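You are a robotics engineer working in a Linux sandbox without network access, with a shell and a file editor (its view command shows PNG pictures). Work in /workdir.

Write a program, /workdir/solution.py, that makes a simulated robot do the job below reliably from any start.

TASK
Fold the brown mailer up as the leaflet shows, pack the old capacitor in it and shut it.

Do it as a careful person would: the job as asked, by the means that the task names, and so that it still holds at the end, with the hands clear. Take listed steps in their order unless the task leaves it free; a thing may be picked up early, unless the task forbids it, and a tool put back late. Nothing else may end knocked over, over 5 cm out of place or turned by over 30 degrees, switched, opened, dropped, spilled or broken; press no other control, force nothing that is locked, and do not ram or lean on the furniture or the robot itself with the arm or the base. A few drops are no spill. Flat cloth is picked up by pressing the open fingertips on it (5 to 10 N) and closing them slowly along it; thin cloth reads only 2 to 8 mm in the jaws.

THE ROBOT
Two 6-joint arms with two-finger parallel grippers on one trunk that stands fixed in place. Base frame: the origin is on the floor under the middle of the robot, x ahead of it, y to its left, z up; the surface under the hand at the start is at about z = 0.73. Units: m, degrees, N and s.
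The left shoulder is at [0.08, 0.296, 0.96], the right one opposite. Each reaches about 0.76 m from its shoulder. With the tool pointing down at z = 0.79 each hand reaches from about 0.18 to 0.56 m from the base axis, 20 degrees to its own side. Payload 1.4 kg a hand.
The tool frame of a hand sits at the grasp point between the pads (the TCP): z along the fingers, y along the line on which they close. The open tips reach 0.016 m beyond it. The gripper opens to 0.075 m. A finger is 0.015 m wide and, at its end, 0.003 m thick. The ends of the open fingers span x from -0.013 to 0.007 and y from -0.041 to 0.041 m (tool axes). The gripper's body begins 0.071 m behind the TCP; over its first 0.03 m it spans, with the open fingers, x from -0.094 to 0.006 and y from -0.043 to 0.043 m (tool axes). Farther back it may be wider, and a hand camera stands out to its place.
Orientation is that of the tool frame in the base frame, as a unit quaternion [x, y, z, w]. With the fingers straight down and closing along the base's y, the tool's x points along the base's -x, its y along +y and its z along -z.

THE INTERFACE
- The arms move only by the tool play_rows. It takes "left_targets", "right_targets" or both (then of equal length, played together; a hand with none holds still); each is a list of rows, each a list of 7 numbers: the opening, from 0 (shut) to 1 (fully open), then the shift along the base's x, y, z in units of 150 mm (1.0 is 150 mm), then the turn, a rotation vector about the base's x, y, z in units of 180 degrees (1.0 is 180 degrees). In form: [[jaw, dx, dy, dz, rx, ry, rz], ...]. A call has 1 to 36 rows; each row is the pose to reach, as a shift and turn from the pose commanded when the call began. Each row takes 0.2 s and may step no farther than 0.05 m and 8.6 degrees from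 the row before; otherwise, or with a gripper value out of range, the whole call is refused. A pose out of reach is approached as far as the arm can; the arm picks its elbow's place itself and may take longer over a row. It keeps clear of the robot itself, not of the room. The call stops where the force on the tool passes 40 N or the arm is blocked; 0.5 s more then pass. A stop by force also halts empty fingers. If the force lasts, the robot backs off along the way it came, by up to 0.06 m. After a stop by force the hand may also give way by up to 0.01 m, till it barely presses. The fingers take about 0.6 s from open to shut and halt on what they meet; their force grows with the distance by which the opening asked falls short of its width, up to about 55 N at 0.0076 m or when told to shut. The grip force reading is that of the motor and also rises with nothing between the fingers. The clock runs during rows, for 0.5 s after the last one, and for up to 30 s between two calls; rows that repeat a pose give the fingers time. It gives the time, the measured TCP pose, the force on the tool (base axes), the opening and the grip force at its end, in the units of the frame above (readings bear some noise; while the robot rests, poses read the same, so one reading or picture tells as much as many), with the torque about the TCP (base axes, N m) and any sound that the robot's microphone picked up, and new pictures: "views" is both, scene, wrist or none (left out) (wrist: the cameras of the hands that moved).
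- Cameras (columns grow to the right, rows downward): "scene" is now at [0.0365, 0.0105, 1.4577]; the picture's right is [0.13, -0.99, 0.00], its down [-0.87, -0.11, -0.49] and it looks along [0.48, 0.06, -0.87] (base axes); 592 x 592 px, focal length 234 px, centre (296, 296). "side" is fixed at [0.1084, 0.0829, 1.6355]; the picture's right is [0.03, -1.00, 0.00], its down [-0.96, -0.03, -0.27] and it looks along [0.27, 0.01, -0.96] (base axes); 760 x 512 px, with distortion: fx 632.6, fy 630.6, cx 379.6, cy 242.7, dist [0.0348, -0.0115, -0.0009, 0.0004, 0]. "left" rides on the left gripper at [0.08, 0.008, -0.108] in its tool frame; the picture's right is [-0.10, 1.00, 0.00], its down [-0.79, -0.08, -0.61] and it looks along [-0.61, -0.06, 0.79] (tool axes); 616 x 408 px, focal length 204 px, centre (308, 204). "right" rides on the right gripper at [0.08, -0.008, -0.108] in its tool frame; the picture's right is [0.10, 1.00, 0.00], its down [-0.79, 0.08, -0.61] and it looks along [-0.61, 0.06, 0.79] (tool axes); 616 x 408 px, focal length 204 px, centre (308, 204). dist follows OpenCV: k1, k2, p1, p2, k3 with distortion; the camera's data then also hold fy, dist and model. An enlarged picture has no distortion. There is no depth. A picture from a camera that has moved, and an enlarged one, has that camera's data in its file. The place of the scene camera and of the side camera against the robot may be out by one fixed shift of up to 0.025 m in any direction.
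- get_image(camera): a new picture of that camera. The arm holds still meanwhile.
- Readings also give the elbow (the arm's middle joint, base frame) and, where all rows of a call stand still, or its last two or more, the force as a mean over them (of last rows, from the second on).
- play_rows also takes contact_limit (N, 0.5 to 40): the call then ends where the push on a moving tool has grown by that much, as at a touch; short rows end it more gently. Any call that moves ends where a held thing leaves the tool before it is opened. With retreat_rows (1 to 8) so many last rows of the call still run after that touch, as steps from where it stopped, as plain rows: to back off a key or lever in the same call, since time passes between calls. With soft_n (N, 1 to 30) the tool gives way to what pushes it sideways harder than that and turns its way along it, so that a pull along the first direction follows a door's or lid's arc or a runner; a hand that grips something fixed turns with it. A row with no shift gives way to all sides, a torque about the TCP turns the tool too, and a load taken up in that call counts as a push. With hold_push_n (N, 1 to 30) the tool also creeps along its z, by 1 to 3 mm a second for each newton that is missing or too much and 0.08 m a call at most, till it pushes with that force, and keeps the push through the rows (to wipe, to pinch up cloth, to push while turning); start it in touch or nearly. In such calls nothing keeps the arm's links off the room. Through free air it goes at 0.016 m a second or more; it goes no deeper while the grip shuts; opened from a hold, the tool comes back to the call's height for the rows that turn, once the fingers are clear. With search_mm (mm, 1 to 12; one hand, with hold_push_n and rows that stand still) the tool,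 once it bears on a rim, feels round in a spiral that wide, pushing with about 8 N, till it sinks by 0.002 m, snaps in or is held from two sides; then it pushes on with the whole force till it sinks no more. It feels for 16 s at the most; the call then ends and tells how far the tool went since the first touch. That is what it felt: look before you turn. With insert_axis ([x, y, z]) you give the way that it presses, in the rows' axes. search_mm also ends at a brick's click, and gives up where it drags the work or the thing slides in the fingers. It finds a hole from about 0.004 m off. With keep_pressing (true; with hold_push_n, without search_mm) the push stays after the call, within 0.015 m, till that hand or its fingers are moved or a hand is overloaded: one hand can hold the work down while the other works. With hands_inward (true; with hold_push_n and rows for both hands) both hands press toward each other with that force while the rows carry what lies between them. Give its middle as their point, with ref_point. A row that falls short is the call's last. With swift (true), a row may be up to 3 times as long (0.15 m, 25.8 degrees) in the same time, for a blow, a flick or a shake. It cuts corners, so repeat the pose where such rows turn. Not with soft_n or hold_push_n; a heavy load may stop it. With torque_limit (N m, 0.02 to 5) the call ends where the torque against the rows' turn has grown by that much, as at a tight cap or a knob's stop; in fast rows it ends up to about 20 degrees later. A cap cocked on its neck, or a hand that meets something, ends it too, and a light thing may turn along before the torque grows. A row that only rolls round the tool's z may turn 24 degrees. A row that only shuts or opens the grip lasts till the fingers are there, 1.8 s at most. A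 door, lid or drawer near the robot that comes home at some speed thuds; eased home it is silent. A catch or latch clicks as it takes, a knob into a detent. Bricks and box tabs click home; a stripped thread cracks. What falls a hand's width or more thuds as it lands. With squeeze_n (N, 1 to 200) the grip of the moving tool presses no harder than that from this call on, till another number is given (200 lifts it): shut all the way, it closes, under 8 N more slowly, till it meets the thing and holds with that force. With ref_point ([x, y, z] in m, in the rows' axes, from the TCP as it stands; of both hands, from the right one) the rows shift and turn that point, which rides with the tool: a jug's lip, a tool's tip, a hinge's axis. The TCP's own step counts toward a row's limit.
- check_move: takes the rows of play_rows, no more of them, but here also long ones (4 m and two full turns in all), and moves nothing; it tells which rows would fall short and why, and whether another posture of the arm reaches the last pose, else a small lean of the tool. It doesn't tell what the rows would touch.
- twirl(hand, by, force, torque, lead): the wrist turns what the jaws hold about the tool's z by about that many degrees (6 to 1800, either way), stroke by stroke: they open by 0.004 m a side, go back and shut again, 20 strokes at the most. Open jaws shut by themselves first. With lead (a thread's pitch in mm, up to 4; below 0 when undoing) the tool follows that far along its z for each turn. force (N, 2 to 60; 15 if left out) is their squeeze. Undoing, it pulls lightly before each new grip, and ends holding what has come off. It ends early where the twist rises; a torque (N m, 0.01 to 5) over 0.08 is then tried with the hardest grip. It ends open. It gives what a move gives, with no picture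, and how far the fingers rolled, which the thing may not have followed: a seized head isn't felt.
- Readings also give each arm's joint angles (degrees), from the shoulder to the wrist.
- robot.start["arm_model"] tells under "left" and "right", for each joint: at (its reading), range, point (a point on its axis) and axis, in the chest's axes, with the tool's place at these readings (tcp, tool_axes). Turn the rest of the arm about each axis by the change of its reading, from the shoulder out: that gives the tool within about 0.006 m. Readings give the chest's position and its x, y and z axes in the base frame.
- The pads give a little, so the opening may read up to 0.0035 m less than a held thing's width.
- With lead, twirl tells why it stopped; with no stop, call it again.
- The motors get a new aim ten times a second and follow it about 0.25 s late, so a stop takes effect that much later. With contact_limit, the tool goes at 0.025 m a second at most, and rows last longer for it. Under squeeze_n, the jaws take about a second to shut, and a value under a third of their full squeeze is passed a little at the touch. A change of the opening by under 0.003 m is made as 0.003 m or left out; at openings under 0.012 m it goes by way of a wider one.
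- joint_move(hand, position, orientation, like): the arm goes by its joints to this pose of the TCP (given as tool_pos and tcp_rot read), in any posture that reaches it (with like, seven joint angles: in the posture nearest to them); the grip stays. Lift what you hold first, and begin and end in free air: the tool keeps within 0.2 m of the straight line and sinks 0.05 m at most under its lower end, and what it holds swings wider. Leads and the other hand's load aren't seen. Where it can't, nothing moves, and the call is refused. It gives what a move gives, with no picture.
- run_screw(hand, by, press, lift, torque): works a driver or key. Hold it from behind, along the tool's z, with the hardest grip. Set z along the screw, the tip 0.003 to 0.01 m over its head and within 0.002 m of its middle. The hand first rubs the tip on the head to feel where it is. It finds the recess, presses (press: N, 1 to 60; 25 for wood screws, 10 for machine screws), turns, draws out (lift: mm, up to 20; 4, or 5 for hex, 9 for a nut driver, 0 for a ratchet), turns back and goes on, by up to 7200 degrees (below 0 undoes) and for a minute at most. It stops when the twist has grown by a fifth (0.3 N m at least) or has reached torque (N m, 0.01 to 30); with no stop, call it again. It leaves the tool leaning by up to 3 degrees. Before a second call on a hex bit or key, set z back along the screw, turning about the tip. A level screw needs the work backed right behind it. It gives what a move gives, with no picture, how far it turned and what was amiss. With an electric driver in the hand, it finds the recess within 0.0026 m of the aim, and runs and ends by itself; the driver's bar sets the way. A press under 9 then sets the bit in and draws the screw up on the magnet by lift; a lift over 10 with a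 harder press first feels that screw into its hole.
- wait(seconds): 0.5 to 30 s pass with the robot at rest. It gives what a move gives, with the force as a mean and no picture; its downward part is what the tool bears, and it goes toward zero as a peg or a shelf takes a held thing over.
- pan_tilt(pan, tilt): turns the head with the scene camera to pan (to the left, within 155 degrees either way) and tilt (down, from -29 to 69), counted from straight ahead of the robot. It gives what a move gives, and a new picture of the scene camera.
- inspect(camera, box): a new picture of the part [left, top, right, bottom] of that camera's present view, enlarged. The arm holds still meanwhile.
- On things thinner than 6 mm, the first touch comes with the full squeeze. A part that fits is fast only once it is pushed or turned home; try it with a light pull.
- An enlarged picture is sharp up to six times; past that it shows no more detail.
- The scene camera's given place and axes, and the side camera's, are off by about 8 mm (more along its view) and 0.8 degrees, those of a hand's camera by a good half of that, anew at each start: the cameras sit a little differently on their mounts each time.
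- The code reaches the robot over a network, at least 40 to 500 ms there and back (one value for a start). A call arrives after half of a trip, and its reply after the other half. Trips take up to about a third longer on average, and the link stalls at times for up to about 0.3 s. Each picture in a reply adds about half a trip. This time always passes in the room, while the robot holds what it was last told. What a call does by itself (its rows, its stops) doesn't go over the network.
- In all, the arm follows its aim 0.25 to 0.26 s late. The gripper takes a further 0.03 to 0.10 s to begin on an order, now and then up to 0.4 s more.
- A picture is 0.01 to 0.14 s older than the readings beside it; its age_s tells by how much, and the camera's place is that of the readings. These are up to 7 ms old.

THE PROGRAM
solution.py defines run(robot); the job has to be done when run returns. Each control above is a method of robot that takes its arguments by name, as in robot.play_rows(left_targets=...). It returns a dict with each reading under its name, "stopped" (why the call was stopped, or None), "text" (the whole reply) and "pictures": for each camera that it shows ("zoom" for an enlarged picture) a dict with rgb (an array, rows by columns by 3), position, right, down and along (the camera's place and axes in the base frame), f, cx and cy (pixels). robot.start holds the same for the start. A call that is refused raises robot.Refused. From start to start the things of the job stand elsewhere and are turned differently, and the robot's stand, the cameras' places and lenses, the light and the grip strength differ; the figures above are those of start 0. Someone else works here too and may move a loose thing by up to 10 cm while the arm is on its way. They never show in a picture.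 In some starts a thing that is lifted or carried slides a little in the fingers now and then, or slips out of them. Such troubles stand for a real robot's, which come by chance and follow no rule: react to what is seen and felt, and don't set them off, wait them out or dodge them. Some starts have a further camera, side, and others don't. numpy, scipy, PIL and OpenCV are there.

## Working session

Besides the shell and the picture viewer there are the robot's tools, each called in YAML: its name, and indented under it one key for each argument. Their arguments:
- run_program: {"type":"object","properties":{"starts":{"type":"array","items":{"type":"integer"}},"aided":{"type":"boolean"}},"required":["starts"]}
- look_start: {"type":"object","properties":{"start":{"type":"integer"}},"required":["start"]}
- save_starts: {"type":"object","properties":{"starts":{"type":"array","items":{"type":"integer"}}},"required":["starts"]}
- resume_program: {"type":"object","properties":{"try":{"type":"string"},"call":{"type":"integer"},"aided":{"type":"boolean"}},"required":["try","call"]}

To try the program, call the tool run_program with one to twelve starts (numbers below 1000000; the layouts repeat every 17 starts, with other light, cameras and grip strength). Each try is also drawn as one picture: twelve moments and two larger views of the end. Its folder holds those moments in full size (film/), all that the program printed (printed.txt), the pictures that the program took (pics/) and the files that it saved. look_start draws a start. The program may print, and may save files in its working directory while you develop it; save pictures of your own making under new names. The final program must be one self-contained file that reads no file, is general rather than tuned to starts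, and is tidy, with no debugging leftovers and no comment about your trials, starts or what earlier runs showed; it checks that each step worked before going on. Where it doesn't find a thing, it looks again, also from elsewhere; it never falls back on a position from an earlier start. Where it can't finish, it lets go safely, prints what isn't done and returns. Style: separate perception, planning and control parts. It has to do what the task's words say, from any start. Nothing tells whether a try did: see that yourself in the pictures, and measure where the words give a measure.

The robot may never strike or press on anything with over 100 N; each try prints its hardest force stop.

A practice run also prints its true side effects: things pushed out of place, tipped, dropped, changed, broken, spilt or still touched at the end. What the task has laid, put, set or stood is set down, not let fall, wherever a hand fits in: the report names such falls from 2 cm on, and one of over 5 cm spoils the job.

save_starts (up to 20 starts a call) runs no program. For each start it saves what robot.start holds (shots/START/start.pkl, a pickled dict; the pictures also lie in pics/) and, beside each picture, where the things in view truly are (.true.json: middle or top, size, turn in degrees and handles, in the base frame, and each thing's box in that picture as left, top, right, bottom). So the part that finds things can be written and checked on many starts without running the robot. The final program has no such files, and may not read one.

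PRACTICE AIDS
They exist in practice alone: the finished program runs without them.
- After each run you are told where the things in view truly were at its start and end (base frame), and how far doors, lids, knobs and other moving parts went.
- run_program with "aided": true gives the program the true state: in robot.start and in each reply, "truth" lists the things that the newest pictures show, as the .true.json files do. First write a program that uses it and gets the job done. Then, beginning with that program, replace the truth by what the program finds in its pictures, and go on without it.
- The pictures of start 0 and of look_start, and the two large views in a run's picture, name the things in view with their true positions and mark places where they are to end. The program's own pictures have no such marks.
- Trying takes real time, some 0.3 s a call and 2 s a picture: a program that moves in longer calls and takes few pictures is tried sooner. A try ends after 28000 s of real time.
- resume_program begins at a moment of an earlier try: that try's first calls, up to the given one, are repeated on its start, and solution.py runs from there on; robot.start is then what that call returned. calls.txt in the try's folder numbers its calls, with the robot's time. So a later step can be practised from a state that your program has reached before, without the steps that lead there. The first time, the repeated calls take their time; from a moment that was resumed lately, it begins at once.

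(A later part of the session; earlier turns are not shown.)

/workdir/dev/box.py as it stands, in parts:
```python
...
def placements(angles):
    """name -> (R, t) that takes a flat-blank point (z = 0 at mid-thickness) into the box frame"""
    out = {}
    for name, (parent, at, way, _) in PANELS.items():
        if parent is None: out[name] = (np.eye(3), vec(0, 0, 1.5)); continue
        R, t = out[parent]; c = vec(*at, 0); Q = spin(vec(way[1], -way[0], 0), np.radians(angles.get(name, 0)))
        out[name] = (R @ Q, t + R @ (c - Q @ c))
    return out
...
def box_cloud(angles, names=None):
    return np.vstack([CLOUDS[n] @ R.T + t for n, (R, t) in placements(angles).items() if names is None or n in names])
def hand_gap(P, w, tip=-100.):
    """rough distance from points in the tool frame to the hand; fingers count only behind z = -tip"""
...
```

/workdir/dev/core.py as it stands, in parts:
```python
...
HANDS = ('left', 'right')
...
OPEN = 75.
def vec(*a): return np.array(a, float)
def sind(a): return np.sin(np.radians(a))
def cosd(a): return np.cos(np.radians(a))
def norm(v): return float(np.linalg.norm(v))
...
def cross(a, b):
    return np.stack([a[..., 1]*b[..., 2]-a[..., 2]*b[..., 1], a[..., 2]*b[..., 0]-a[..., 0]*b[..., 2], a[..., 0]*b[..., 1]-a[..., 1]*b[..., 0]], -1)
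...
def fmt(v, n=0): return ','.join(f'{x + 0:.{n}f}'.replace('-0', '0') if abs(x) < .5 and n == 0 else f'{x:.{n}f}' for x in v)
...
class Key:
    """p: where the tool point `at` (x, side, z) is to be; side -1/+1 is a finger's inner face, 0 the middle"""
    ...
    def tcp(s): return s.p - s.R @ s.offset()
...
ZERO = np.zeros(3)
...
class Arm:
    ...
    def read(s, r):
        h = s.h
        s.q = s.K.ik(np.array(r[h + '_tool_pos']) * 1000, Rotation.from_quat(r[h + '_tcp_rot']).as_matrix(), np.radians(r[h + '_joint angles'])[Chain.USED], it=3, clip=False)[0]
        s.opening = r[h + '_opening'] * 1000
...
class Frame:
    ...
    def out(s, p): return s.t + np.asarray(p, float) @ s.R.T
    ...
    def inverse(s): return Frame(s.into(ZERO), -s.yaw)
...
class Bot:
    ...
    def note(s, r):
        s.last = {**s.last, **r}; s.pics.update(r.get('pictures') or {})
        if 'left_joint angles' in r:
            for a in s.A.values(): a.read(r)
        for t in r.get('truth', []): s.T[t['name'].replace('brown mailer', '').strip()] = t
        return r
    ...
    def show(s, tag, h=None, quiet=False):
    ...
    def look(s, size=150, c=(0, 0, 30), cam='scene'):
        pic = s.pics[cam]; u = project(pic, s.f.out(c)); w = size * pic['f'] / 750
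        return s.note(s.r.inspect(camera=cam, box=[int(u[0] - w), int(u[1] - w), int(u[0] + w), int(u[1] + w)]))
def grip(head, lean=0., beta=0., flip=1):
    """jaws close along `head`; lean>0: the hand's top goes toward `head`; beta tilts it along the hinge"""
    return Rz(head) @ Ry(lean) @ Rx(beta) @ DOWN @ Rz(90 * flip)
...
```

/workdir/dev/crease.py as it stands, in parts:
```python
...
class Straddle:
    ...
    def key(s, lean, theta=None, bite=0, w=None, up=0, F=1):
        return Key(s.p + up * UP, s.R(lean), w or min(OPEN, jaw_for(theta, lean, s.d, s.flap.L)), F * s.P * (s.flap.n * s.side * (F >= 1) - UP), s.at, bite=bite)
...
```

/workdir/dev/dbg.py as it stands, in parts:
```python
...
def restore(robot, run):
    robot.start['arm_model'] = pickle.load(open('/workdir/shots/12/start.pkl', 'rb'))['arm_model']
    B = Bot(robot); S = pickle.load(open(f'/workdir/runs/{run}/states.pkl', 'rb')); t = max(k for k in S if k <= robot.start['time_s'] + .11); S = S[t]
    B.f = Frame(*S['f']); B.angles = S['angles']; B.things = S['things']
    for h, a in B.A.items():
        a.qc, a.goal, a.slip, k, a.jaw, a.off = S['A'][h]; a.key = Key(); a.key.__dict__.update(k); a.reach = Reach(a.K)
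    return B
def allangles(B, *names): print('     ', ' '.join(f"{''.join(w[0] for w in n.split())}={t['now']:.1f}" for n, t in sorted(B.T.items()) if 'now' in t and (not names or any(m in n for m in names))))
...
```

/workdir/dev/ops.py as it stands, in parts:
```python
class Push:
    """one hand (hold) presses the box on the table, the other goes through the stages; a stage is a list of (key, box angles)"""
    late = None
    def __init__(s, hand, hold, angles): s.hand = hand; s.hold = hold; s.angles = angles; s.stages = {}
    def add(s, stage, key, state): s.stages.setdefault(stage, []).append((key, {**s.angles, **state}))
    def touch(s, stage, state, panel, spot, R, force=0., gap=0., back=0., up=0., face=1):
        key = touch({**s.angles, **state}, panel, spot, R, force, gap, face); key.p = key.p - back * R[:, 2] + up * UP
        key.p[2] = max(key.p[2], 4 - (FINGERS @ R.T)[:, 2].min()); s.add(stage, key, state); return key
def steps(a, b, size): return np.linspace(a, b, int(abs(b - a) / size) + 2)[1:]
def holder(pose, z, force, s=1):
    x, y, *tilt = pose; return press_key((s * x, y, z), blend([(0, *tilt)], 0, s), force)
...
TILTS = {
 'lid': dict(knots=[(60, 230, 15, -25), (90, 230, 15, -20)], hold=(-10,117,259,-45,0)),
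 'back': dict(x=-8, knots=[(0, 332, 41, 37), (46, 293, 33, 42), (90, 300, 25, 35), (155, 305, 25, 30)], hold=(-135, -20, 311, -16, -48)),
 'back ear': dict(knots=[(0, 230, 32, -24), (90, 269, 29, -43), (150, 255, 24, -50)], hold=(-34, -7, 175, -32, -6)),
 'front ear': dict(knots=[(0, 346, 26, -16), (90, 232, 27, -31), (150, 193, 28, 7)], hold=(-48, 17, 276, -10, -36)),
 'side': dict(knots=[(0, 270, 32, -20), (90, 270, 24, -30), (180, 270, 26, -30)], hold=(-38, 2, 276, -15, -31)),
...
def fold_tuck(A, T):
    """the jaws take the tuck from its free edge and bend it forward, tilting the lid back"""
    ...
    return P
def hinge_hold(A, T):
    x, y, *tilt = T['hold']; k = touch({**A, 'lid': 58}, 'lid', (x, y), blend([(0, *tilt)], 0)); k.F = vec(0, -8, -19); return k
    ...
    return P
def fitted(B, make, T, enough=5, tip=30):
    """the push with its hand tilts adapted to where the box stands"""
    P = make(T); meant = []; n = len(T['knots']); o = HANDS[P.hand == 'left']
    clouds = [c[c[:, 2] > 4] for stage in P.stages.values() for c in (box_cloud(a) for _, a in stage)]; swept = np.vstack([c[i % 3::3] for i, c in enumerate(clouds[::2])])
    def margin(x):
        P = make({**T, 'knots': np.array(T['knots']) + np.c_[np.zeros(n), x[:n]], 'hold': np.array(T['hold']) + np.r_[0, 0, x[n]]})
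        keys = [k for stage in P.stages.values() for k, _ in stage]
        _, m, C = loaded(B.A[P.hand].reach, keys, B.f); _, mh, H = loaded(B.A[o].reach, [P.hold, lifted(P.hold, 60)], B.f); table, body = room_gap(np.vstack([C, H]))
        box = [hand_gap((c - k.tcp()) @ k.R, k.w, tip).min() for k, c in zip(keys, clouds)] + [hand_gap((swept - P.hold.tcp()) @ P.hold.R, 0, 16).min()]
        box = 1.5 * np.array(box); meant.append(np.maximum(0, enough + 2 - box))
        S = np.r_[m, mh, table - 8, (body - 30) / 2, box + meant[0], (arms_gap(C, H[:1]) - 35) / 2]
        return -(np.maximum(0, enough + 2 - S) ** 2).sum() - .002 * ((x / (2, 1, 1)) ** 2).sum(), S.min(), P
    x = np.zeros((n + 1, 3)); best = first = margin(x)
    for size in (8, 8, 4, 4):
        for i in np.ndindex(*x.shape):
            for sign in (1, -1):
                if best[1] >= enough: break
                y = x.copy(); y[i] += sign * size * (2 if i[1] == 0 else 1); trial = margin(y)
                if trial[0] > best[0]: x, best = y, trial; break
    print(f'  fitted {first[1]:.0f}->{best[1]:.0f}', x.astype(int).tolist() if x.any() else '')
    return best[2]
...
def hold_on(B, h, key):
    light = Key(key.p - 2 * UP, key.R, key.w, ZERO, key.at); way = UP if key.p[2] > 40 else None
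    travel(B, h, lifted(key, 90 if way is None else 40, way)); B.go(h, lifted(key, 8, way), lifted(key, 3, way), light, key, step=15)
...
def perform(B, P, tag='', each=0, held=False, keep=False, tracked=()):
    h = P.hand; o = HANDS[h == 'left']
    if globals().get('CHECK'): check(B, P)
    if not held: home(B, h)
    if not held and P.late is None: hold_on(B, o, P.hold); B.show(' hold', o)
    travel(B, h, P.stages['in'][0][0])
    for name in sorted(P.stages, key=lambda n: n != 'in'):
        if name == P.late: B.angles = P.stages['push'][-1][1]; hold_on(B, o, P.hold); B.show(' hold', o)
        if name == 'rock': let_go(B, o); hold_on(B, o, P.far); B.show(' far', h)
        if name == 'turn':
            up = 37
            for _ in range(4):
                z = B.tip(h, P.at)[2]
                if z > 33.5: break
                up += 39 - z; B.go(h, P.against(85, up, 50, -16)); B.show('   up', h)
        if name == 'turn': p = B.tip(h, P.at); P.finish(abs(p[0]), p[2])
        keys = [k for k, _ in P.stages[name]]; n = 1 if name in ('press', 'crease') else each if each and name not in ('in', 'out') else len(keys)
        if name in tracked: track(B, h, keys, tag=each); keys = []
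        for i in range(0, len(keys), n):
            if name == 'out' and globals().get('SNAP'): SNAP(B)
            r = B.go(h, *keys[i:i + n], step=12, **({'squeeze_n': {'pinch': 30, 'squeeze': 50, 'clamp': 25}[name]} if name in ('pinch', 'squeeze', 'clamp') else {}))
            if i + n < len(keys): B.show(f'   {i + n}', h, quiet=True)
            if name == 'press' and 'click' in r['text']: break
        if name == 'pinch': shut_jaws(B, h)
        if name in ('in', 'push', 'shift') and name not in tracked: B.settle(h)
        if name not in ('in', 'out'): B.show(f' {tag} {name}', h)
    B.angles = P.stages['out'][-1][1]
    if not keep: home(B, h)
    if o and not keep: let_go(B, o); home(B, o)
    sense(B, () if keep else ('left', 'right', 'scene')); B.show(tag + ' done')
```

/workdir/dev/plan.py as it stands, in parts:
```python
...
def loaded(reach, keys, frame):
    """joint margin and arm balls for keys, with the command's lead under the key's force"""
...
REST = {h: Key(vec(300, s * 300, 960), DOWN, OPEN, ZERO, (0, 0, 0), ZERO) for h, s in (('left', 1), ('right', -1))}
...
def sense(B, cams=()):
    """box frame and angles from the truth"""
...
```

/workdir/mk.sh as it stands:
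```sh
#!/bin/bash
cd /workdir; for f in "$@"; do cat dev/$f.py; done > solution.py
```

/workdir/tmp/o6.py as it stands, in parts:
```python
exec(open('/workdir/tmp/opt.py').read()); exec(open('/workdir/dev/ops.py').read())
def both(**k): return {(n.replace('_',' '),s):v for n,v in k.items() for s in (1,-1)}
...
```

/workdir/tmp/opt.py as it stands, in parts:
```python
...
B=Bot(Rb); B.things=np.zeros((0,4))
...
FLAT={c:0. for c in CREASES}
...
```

```bash
cd /workdir
python3 - <<'P'
s=open('dev/ops.py').read()
a=s.index("def hinge_hold("); b=s.index("def fitted(")
s=s[:a]+'''def shut_lid(A, T):
    """the open jaws straddle the lid's front corner: one finger brings the lid down and steers the tuck in, the other presses the lid home"""
    P = Push('right', None, A); _, _, beta, _ = T['knots'][0]; start, rest = A['lid'], A['tuck']; r, a = 28, 55
    R = grip(90, 0, beta, T['flip']); edge = 6 if R[2, 0] < 0 else -7; side = np.sign(R[1, 1])
    def spots(lid, tuck):
        place = placements({**A, 'lid': lid, 'tuck': tuck}); (Q1, t1), (Q2, t2) = place['lid'], place['tuck']
        return t1 + Q1 @ vec(T['x'], 105 + a, -1.5), t2 + Q2 @ vec(T['x'], 209.8 + r, -1.5), Q1, Q2
    def span(lid, tuck): d = np.subtract(*spots(lid, tuck)[:2]); return -np.degrees(np.arctan2(d[2], d[1])), norm(d)
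    def on_tuck(stage, lid, tuck, shut=0., press=0., hover=None, gap=0.):
        p1, p2, Q1, Q2 = spots(lid, tuck); lean, w = hover or span(lid, tuck); push = min(340, 7.3 * (tuck - rest)) / r
        along = np.clip((shut - press * a - push * (r + 105 * cosd(tuck))) / (105 * sind(tuck)), -.4 * push, .4 * push); F1 = press * (Q1 @ vec(0, .3, 1))
        P.add(stage, Key(p2 - gap * Q2[:, 2], grip(90, lean, beta, T['flip']), w, F1 + Q2 @ vec(0, along, push), (edge, -side, 16), cross(p1 - p2, F1), push / 6 * (press > 0)), {'lid': lid, 'tuck': tuck})
    def on_lid(stage, lid, lean, w, press=0., gap=0.):
        p1, _, Q1, _ = spots(lid, 90); P.add(stage, Key(p1 - gap * Q1[:, 2], grip(90, lean, beta, T['flip']), w, press * Q1[:, 2], (edge, side, 16), ZERO), {'lid': lid, 'tuck': 177 - lid})
    lean, w = span(54, rest + 21); hover = lean - 10, w
    for gap in (50, 12, 0): on_tuck('in', start, rest, hover=hover, gap=gap)
    for lid in steps(start, 52, 12): u = min(1, (lid - start) / 20); on_tuck('push', lid, rest + 21 * u, 340 * u, hover=hover)
    for tuck, press in zip(np.linspace(rest + 21, 114, 5), (3, 6, 9, 11, 11)): on_tuck('bend', 54, tuck, 340, press)
    for lid in (58, 62, 66, 70): on_tuck('enter', lid, 114, 340, 11)
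    lean, w = span(70, 114)
    for more, back, press in ((6, 0, 9), (14, 4, 8), (28, 8, 8)): on_lid('free', 71, lean + back, min(OPEN, w + more), press)
    for lid, press in ((76, 12), (82, 14), (87, 16), (90, 20), (91, 24)): on_lid('press', lid, lean + 8, OPEN, press)
    for press, gap in ((10, 0), (0, 0), (0, 15), (0, 70)): on_lid('out', 90, lean + 8, OPEN, press, gap)
    return P
'''+s[b:]
import re
s=re.sub(r" 'tuck': dict\(x=10.*\n"," 'shut': dict(x=0, flip=1, knots=[(0, 0, 25, 0)])}\n",s)
s=re.sub(r" 'lid': dict\(.*\n","",s)
s=s.replace("    if not held and P.late is None: hold_on","    if not held and P.hold: hold_on").replace("    if o and not keep: let_go","    if P.hold and not keep: let_go")
s=s.replace("        if name == P.late: B.angles = P.stages['push'][-1][1]; hold_on(B, o, P.hold); B.show(' hold', o)\n","").replace("    late = None\n","")
s=s.replace("if name == 'press' and 'click' in r['text']: break","if name == 'press' and 'click' in r['text'] and P.hold: break")
open('dev/ops.py','w').write(s)
P
cat > tmp/t1.py <<'P'
exec(open('/workdir/tmp/opt.py').read()); exec(open('/workdir/dev/ops.py').read())
def both(**k): return {(n.replace('_',' '),s):v for n,v in k.items() for s in (1,-1)}
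A4={**FLAT,'front':90,'back':90,'tuck':58,'lid':-9,**both(outer=90,top=90,inner=90,back_ear=90,front_ear=90,wing=90)}
for fr in (Frame([440,12,730],-100),Frame([420,0,730],-90)):
  B.f=fr
  for flip in (1,-1):
   for beta in (-40,-25,0,25):
    P=shut_lid(A4,dict(x=0,flip=flip,knots=[(0,0,beta,0)])); out={}
    for n,stg in P.stages.items():
        keys=[k for k,_ in stg]; q,m,C=loaded(B.A['right'].reach,keys,fr); out[n]=fmt([m.min(),min(hand_gap((box_cloud(a)-k.tcp())@k.R,k.w,20).min() for k,a in stg)])
    print(fr.yaw,flip,beta,out,keys[0].R[:,2].round(2))
for n,stg in P.stages.items():
    for k,a in stg: print(n,fmt(k.p),round(k.w),fmt(k.F,1),round(np.degrees(np.arctan2(-k.R[1,2],-k.R[2,2]))))
P
python3 tmp/t1.py
```

```text
-100 1 -40 {'in': '-58,7', 'push': '-42,9', 'bend': '-35,5', 'enter': '-47,5', 'free': '-47,7', 'press': '-42,11', 'out': '-42,13'} [ 0.64  0.09 -0.76]
-100 1 -25 {'in': '-46,7', 'push': '-29,10', 'bend': '-27,6', 'enter': '-37,6', 'free': '-37,7', 'press': '-34,14', 'out': '-34,15'} [ 0.42  0.11 -0.9 ]
-100 1 0 {'in': '-25,10', 'push': '-20,15', 'bend': '-19,6', 'enter': '-24,6', 'free': '-24,10', 'press': '-24,17', 'out': '-24,20'} [ 0.    0.12 -0.99]
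-100 1 25 {'in': '-8,6', 'push': '-16,9', 'bend': '-16,3', 'enter': '-16,3', 'free': '-18,7', 'press': '-19,11', 'out': '-18,12'} [-0.42  0.11 -0.9 ]
-100 -1 -40 {'in': '-70,1', 'push': '-56,5', 'bend': '-44,3', 'enter': '-39,3', 'free': '-35,5', 'press': '-34,7', 'out': '-35,7'} [ 0.64  0.09 -0.76]
-100 -1 -25 {'in': '-60,6', 'push': '-44,9', 'bend': '-31,3', 'enter': '-24,3', 'free': '-19,7', 'press': '-24,11', 'out': '-21,13'} [ 0.42  0.11 -0.9 ]
-100 -1 0 {'in': '-40,10', 'push': '-22,15', 'bend': '-16,6', 'enter': '-1,6', 'free': '7,10', 'press': '1,17', 'out': '7,20'} [ 0.    0.12 -0.99]
-100 -1 25 {'in': '-20,7', 'push': '-1,10', 'bend': '13,6', 'enter': '19,6', 'free': '24,7', 'press': '8,15', 'out': '24,17'} [-0.42  0.11 -0.9 ]
-90 1 -40 {'in': '-51,7', 'push': '-34,9', 'bend': '-33,5', 'enter': '-39,5', 'free': '-38,7', 'press': '-34,11', 'out': '-34,13'} [ 0.64  0.09 -0.76]
-90 1 -25 {'in': '-40,7', 'push': '-24,10', 'bend': '-24,6', 'enter': '-27,6', 'free': '-27,7', 'press': '-24,14', 'out': '-24,15'} [ 0.42  0.11 -0.9 ]
-90 1 0 {'in': '-23,10', 'push': '-10,15', 'bend': '-9,6', 'enter': '-13,6', 'free': '-13,10', 'press': '-13,17', 'out': '-13,20'} [ 0.    0.12 -0.99]
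-90 1 25 {'in': '-5,6', 'push': '-4,9', 'bend': '-3,3', 'enter': '-4,3', 'free': '-5,7', 'press': '-6,11', 'out': '-5,12'} [-0.42  0.11 -0.9 ]
-90 -1 -40 {'in': '-61,1', 'push': '-45,5', 'bend': '-31,3', 'enter': '-25,3', 'free': '-22,5', 'press': '-24,7', 'out': '-27,7'} [ 0.64  0.09 -0.76]
-90 -1 -25 {'in': '-52,6', 'push': '-34,9', 'bend': '-21,3', 'enter': '-17,3', 'free': '-16,7', 'press': '-19,11', 'out': '-17,13'} [ 0.42  0.11 -0.9 ]
-90 -1 0 {'in': '-35,10', 'push': '-15,15', 'bend': '-1,6', 'enter': '9,6', 'free': '16,10', 'press': '9,17', 'out': '16,20'} [ 0.    0.12 -0.99]
-90 -1 25 {'in': '-19,7', 'push': '2,10', 'bend': '16,6', 'enter': '22,6', 'free': '28,7', 'press': '10,15', 'out': '28,17'} [-0.42  0.11 -0.9 ]
in 0,83,213 63 0.0,0.0,0.0 -1
in 0,58,185 63 0.0,0.0,0.0 -1
in 0,50,176 63 0.0,0.0,0.0 -1
push 0,26,168 63 0.0,-0.9,-2.7 -1
push 0,5,157 63 0.0,-0.7,-5.5 -1
push 0,-12,146 63 0.0,0.3,-5.5 -1
push 0,-28,133 63 0.0,1.2,-5.4 -1
push 0,-41,118 63 0.0,2.2,-5.1 -1
push 0,-51,100 63 0.0,3.0,-4.6 -1
bend 0,-52,96 63 0.0,1.9,-5.3 9
bend 0,-49,93 60 0.0,2.5,-6.8 7
bend 0,-46,90 56 0.0,2.8,-8.0 4
bend 0,-42,88 53 0.0,3.2,-8.8 3
bend 0,-38,87 48 0.0,2.9,-8.6 1
enter 0,-40,81 48 0.0,3.5,-8.4 -3
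enter 0,-42,74 48 0.0,4.1,-8.1 -7
enter 0,-43,67 48 0.0,4.7,-7.8 -11
enter 0,-44,60 48 0.0,5.2,-7.5 -15
free 0,2,72 54 0.0,-2.9,-8.5 -15
free 0,2,72 62 0.0,-2.6,-7.6 -11
free 0,2,72 75 0.0,-2.6,-7.6 -7
press 0,1,67 75 0.0,-2.9,-11.6 -7
press 0,0,62 75 0.0,-1.9,-13.9 -7
press 0,-1,57 75 0.0,-0.8,-16.0 -7
press 0,-1,54 75 0.0,-0.0,-20.0 -7
press 0,-1,53 75 0.0,0.4,-24.0 -7
out 0,-1,54 75 0.0,-0.0,-10.0 -7
out 0,-1,54 75 0.0,-0.0,-0.0 -7
out 0,-1,69 75 0.0,-0.0,-0.0 -7
out 0,-1,124 75 0.0,-0.0,-0.0 -7
```

```bash
cd /workdir && python3 - <<'P'
s=open('dev/ops.py').read()
s=s.replace("""    lean, w = span(54, rest + 21); hover = lean - 10, w
    for gap in (50, 12, 0): on_tuck('in', start, rest, hover=hover, gap=gap)
    for lid in steps(start, 52, 12): u = min(1, (lid - start) / 20); on_tuck('push', lid, rest + 21 * u, 340 * u, hover=hover)
""","""    lean, w = span(54, rest + 21); hover = lambda lid: (lean - 10 - (52 - lid) / 2, w)
    for gap in (35, 12, 0): on_tuck('in', start, rest, hover=hover(start), gap=gap)
    for lid in steps(start, 52, 12): u = min(1, (lid - start) / 20); on_tuck('push', lid, rest + 21 * u, 340 * u, hover=hover(lid))
""").replace("'shut': dict(x=0, flip=1, knots=[(0, 0, 25, 0)])","'shut': dict(x=0, flip=-1, knots=[(0, 0, 28, 0)])")
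s=s.replace("    P = make(T); meant = []; n","    P = make(T); P.hold = P.hold or B.f.inverse().key(REST[HANDS[P.hand == 'left']]); meant = []; n") if 0 else s
s=s.replace("{'pinch': 30, 'squeeze': 50, 'clamp': 25}[name]} if name in ('pinch', 'squeeze', 'clamp')","{'pinch': 30, 'squeeze': 50, 'clamp': 25, 'bend': 30}[name]} if name in ('pinch', 'squeeze', 'clamp', 'bend')")
open('dev/ops.py','w').write(s)
P
sed -i 's/for flip in (1,-1)/for flip in (-1,)/; s/(-40,-25,0,25)/(20,28,36)/; /^for n,stg in P.stages/,$d' tmp/t1.py; python3 tmp/t1.py
cat > dev/e2.py <<'P'
def run(robot):
    t0=time.time(); B=restore(robot,'072_start12'); sense(B,('scene',))
    perform(B,fitted(B,lambda T:fold_tuck(B.angles,T),TILTS['fold tuck'],tip=48),'fold',0)
    perform(B,shut_lid(B.angles,TILTS['shut']),'shut',1); allangles(B)
    B.look(170); B.note(B.r.wait(seconds=20)); allangles(B)
P
./mk.sh core box plan crease push acts ops dbg e2
```

```text
-100 -1 20 {'in': '12,3', 'push': '15,8', 'bend': '9,6', 'enter': '15,6', 'free': '21,8', 'press': '12,15', 'out': '21,18'} [-0.34  0.11 -0.93]
-100 -1 28 {'in': '20,3', 'push': '21,6', 'bend': '16,6', 'enter': '21,6', 'free': '26,7', 'press': '6,14', 'out': '26,17'} [-0.47  0.11 -0.88]
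-100 -1 36 {'in': '27,2', 'push': '26,6', 'bend': '21,5', 'enter': '25,5', 'free': '28,7', 'press': '0,14', 'out': '30,16'} [-0.59  0.1  -0.8 ]
-90 -1 20 {'in': '19,3', 'push': '19,8', 'bend': '13,6', 'enter': '19,6', 'free': '26,8', 'press': '13,15', 'out': '26,18'} [-0.34  0.11 -0.93]
-90 -1 28 {'in': '25,3', 'push': '24,6', 'bend': '18,6', 'enter': '24,6', 'free': '29,7', 'press': '8,14', 'out': '29,17'} [-0.47  0.11 -0.88]
-90 -1 36 {'in': '31,2', 'push': '27,6', 'bend': '22,5', 'enter': '27,5', 'free': '28,7', 'press': '3,14', 'out': '32,16'} [-0.59  0.1  -0.8 ]
```

resume_program:
  try: "072_start12"
  call: 451
  aided: true

```text
start 12: the program ran to its end; ended at 1059 s after 60 calls; force stops 0; side effects: none; picture: runs/074_start12/film.png
truly, at the start (base frame, m): brown mailer middle [0.408, -0.046, 0.731], turned -96.0 degrees; old capacitor middle [0.505, -0.298, 0.746], turned -76.0 degrees; brown mailer inside top [0.412, -0.046, 0.733], turned -96.0 degrees; brown mailer left front ear middle [0.343, 0.076, 0.731], turned to -0.0 degrees (shut 90.0, open 0.0); brown mailer left outer wall middle [0.421, 0.073, 0.731], turned to -0.0 degrees (shut 90.0, open 0.0); brown mailer front wall middle [0.329, -0.037, 0.731], turned to 0.0 degrees (shut 90.0, open 0.0); brown mailer left wall top middle [0.424, 0.101, 0.731], turned to 0.0 degrees (shut 90.0, open 0.0); brown mailer left inner wall middle [0.427, 0.129, 0.731], turned to 0.0 degrees (shut 90.0, open 0.0); brown mailer left back ear middle [0.498, 0.059, 0.731], turned to 0.0 degrees (shut 90.0, open 0.0); brown mailer right inner wall middle [0.389, -0.221, 0.731], turned to 0.0 degrees (shut 90.0, open 0.0); brown mailer right front ear middle [0.318, -0.15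, 0.731], turned to -0.0 degrees (shut 90.0, open 0.0); brown mailer right wall top middle [0.392, -0.193, 0.731], turned to 0.0 degrees (shut 90.0, open 0.0); brown mailer back wall middle [0.487, -0.054, 0.731], turned to -0.0 degrees (shut 90.0, open 0.0); brown mailer right outer wall middle [0.395, -0.164, 0.731], turned to -0.0 degrees (shut 90.0, open 0.0); brown mailer right back ear middle [0.473, -0.167, 0.731], turned to 0.0 degrees (shut 90.0, open 0.0); brown mailer left lid wing middle [0.577, 0.037, 0.731], turned to 0.0 degrees (shut 90.0, open 0.0)
truly, at the end (base frame, m): brown mailer middle [0.423, 0.001, 0.731], turned -100.0 degrees; old capacitor middle [0.416, 0.004, 0.749], turned 79.0 degrees; brown mailer inside top [0.427, 0.001, 0.733], turned -100.0 degrees; brown mailer right wall top middle [0.408, -0.087, 0.782], turned to 92.4 degrees (shut 90.0, open 0.0); brown mailer left wall top middle [0.439, 0.09, 0.783], turned to 86.2 degrees (shut 90.0, open 0.0); brown mailer right front ear middle [0.377, -0.082, 0.756], turned to 89.5 degrees (shut 90.0, open 0.0); brown mailer right outer wall middle [0.407, -0.091, 0.757], turned to 89.5 degrees (shut 90.0, open 0.0); brown mailer left outer wall middle [0.439, 0.094, 0.757], turned to 89.5 degrees (shut 90.0, open 0.0); brown mailer right inner wall middle [0.408, -0.084, 0.757], turned to 86.7 degrees (shut 90.0, open 0.0); brown mailer right lid wing middle [0.409, -0.08, 0.762], turned to 89.7 degrees (shut 90.0, open 0.0); brown mailer left inner wall middle [0.438, 0.087, 0.758], turned to 92.9 degrees (shut 90.0, open 0.0); brown mailer left lid wing middle [0.437, 0.082, 0.762], turned to 92.0 degrees (shut 90.0, open 0.0); brown mailer front wall middle [0.37, 0.011, 0.757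], turned to 89.3 degrees (shut 90.0, open 0.0); brown mailer tuck flap middle [0.373, 0.01, 0.756], turned to 88.0 degrees (shut 90.0, open 0.0); brown mailer lid middle [0.424, 0.001, 0.78], turned to 91.5 degrees (shut 90.0, open 0.0); brown mailer back wall middle [0.476, -0.008, 0.757], turned to 91.1 degrees (shut 90.0, open 0.0)
truly, parts that move: brown mailer left front ear turns from 90 (shut) to 0 (open) degrees: -0 at the start, -0 to -0 on the way, -0 at the end; brown mailer left outer wall turns from 90 (shut) to 0 (open) degrees: -0 at the start, -0 to 89.6 on the way, 89.5 at the end; brown mailer front wall turns from 90 (shut) to 0 (open) degrees: 0 at the start, 0 to 89.5 on the way, 89.3 at the end; brown mailer left wall top turns from 90 (shut) to 0 (open) degrees: 0 at the start, 0 to 87.7 on the way, 86.2 at the end; brown mailer left inner wall turns from 90 (shut) to 0 (open) degrees: 0 at the start, 0 to 94.9 on the way, 92.9 at the end; brown mailer left back ear turns from 90 (shut) to 0 (open) degrees: 0 at the start, 0 to 0 on the way, 0 at the end; brown mailer right inner wall turns from 90 (shut) to 0 (open) degrees: 0 at the start, 0 to 86.7 on the way, 86.7 at the end; brown mailer right front ear turns from 90 (shut) to 0 (open) degrees: -0 at the start, -0 to 89.5 on the way, 89.5 at the end
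  fitted 7->7 
 hold p -72,-15,51 e 3,1,-3 F -1,-1,-18 | bw=90 fw=90 liw=94 llw=92 low=90 lwt=87 riw=87 rlw=90 row=90 rwt=92 tf=29 @949
 fold pinch p 32,48,169 e -3,3,1 F 0,1,-2 w 2 |  @961
 fold push p 33,95,150 e -2,2,3 F 3,0,-2 w 2 | bw=85 l=-23 tf=105 @968
fold done | bw=89 l=-10 tf=58 @985
   1 p -1,22,166 e -1,-7,-3 F 0,-1,-2 w 63 | l=3 tf=72 @996
   2 p 2,-5,142 e 2,-13,-15 F 0,0,-5 w 63 | bw=92 l=18 tf=88 @998
   3 p 2,-16,134 e 2,-6,-13 F 1,-1,-3 w 63 | l=23 @999
   4 p 3,-25,123 e 3,0,-11 F 1,0,-3 w 63 | l=31 @1000
   5 p 3,-33,111 e 3,7,-8 F 1,0,-1 w 63 | l=37 tf=93 @1001
 shut push p 3,-47,95 e 3,2,-6 F 0,0,-2 w 63 | l=48 tf=87 @1005
   1 p 3,-47,95 e 3,4,-2 F 1,1,-2 w 63 | l=51 tf=84 @1006
   2 p 3,-44,90 e 3,4,-4 F 0,1,-5 w 59 | l=54 tf=90 @1007
   3 p 3,-42,87 e 3,3,-5 F 0,1,-7 w 55 | l=56 tf=95 @1009
   4 p 3,-39,84 e 3,3,-6 F 0,1,-7 w 51 | tf=105 @1010
 shut bend p 3,-35,82 e 3,2,-6 F 0,1,-7 w 48 | l=58 tf=113 @1012
   1 p 4,-37,75 e 4,2,-6 F 0,2,-7 w 48 | l=62 @1013
   2 p 4,-39,68 e 4,2,-7 F 1,2,-5 w 48 | l=66 @1014
   3 p 4,-40,61 e 4,3,-7 F 1,2,-4 w 48 | l=70 @1015
 shut enter p 4,-41,55 e 4,3,-6 F 1,3,-5 w 48 | l=74 @1016
   1 p 17,-15,51 e 17,-18,-21 F 1,-4,-2 w 54 | l=90 tf=89 box 14,-17,1 y-0 t0 @1017
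 shut free p 17,-15,51 e 17,-19,-21 F 0,-2,-5 w 75 |  box 14,-17,1 y-0 t0 @1020
 shut press p 17,-15,51 e 17,-15,-2 F -3,3,-32 w 75 |  box 14,-17,1 y-0 t0 @1026
shut done |  @1036
      bw=91.1 fw=89.3 liw=92.9 llw=92.0 low=89.5 lwt=86.2 l=91.5 riw=86.7 rlw=89.7 row=89.5 rwt=92.4 tf=88.0
      bw=91.1 fw=89.3 liw=92.9 llw=92.0 low=89.5 lwt=86.2 l=91.5 rfe=89.5 riw=86.7 rlw=89.7 row=89.5 rwt=92.4 tf=88.0
```

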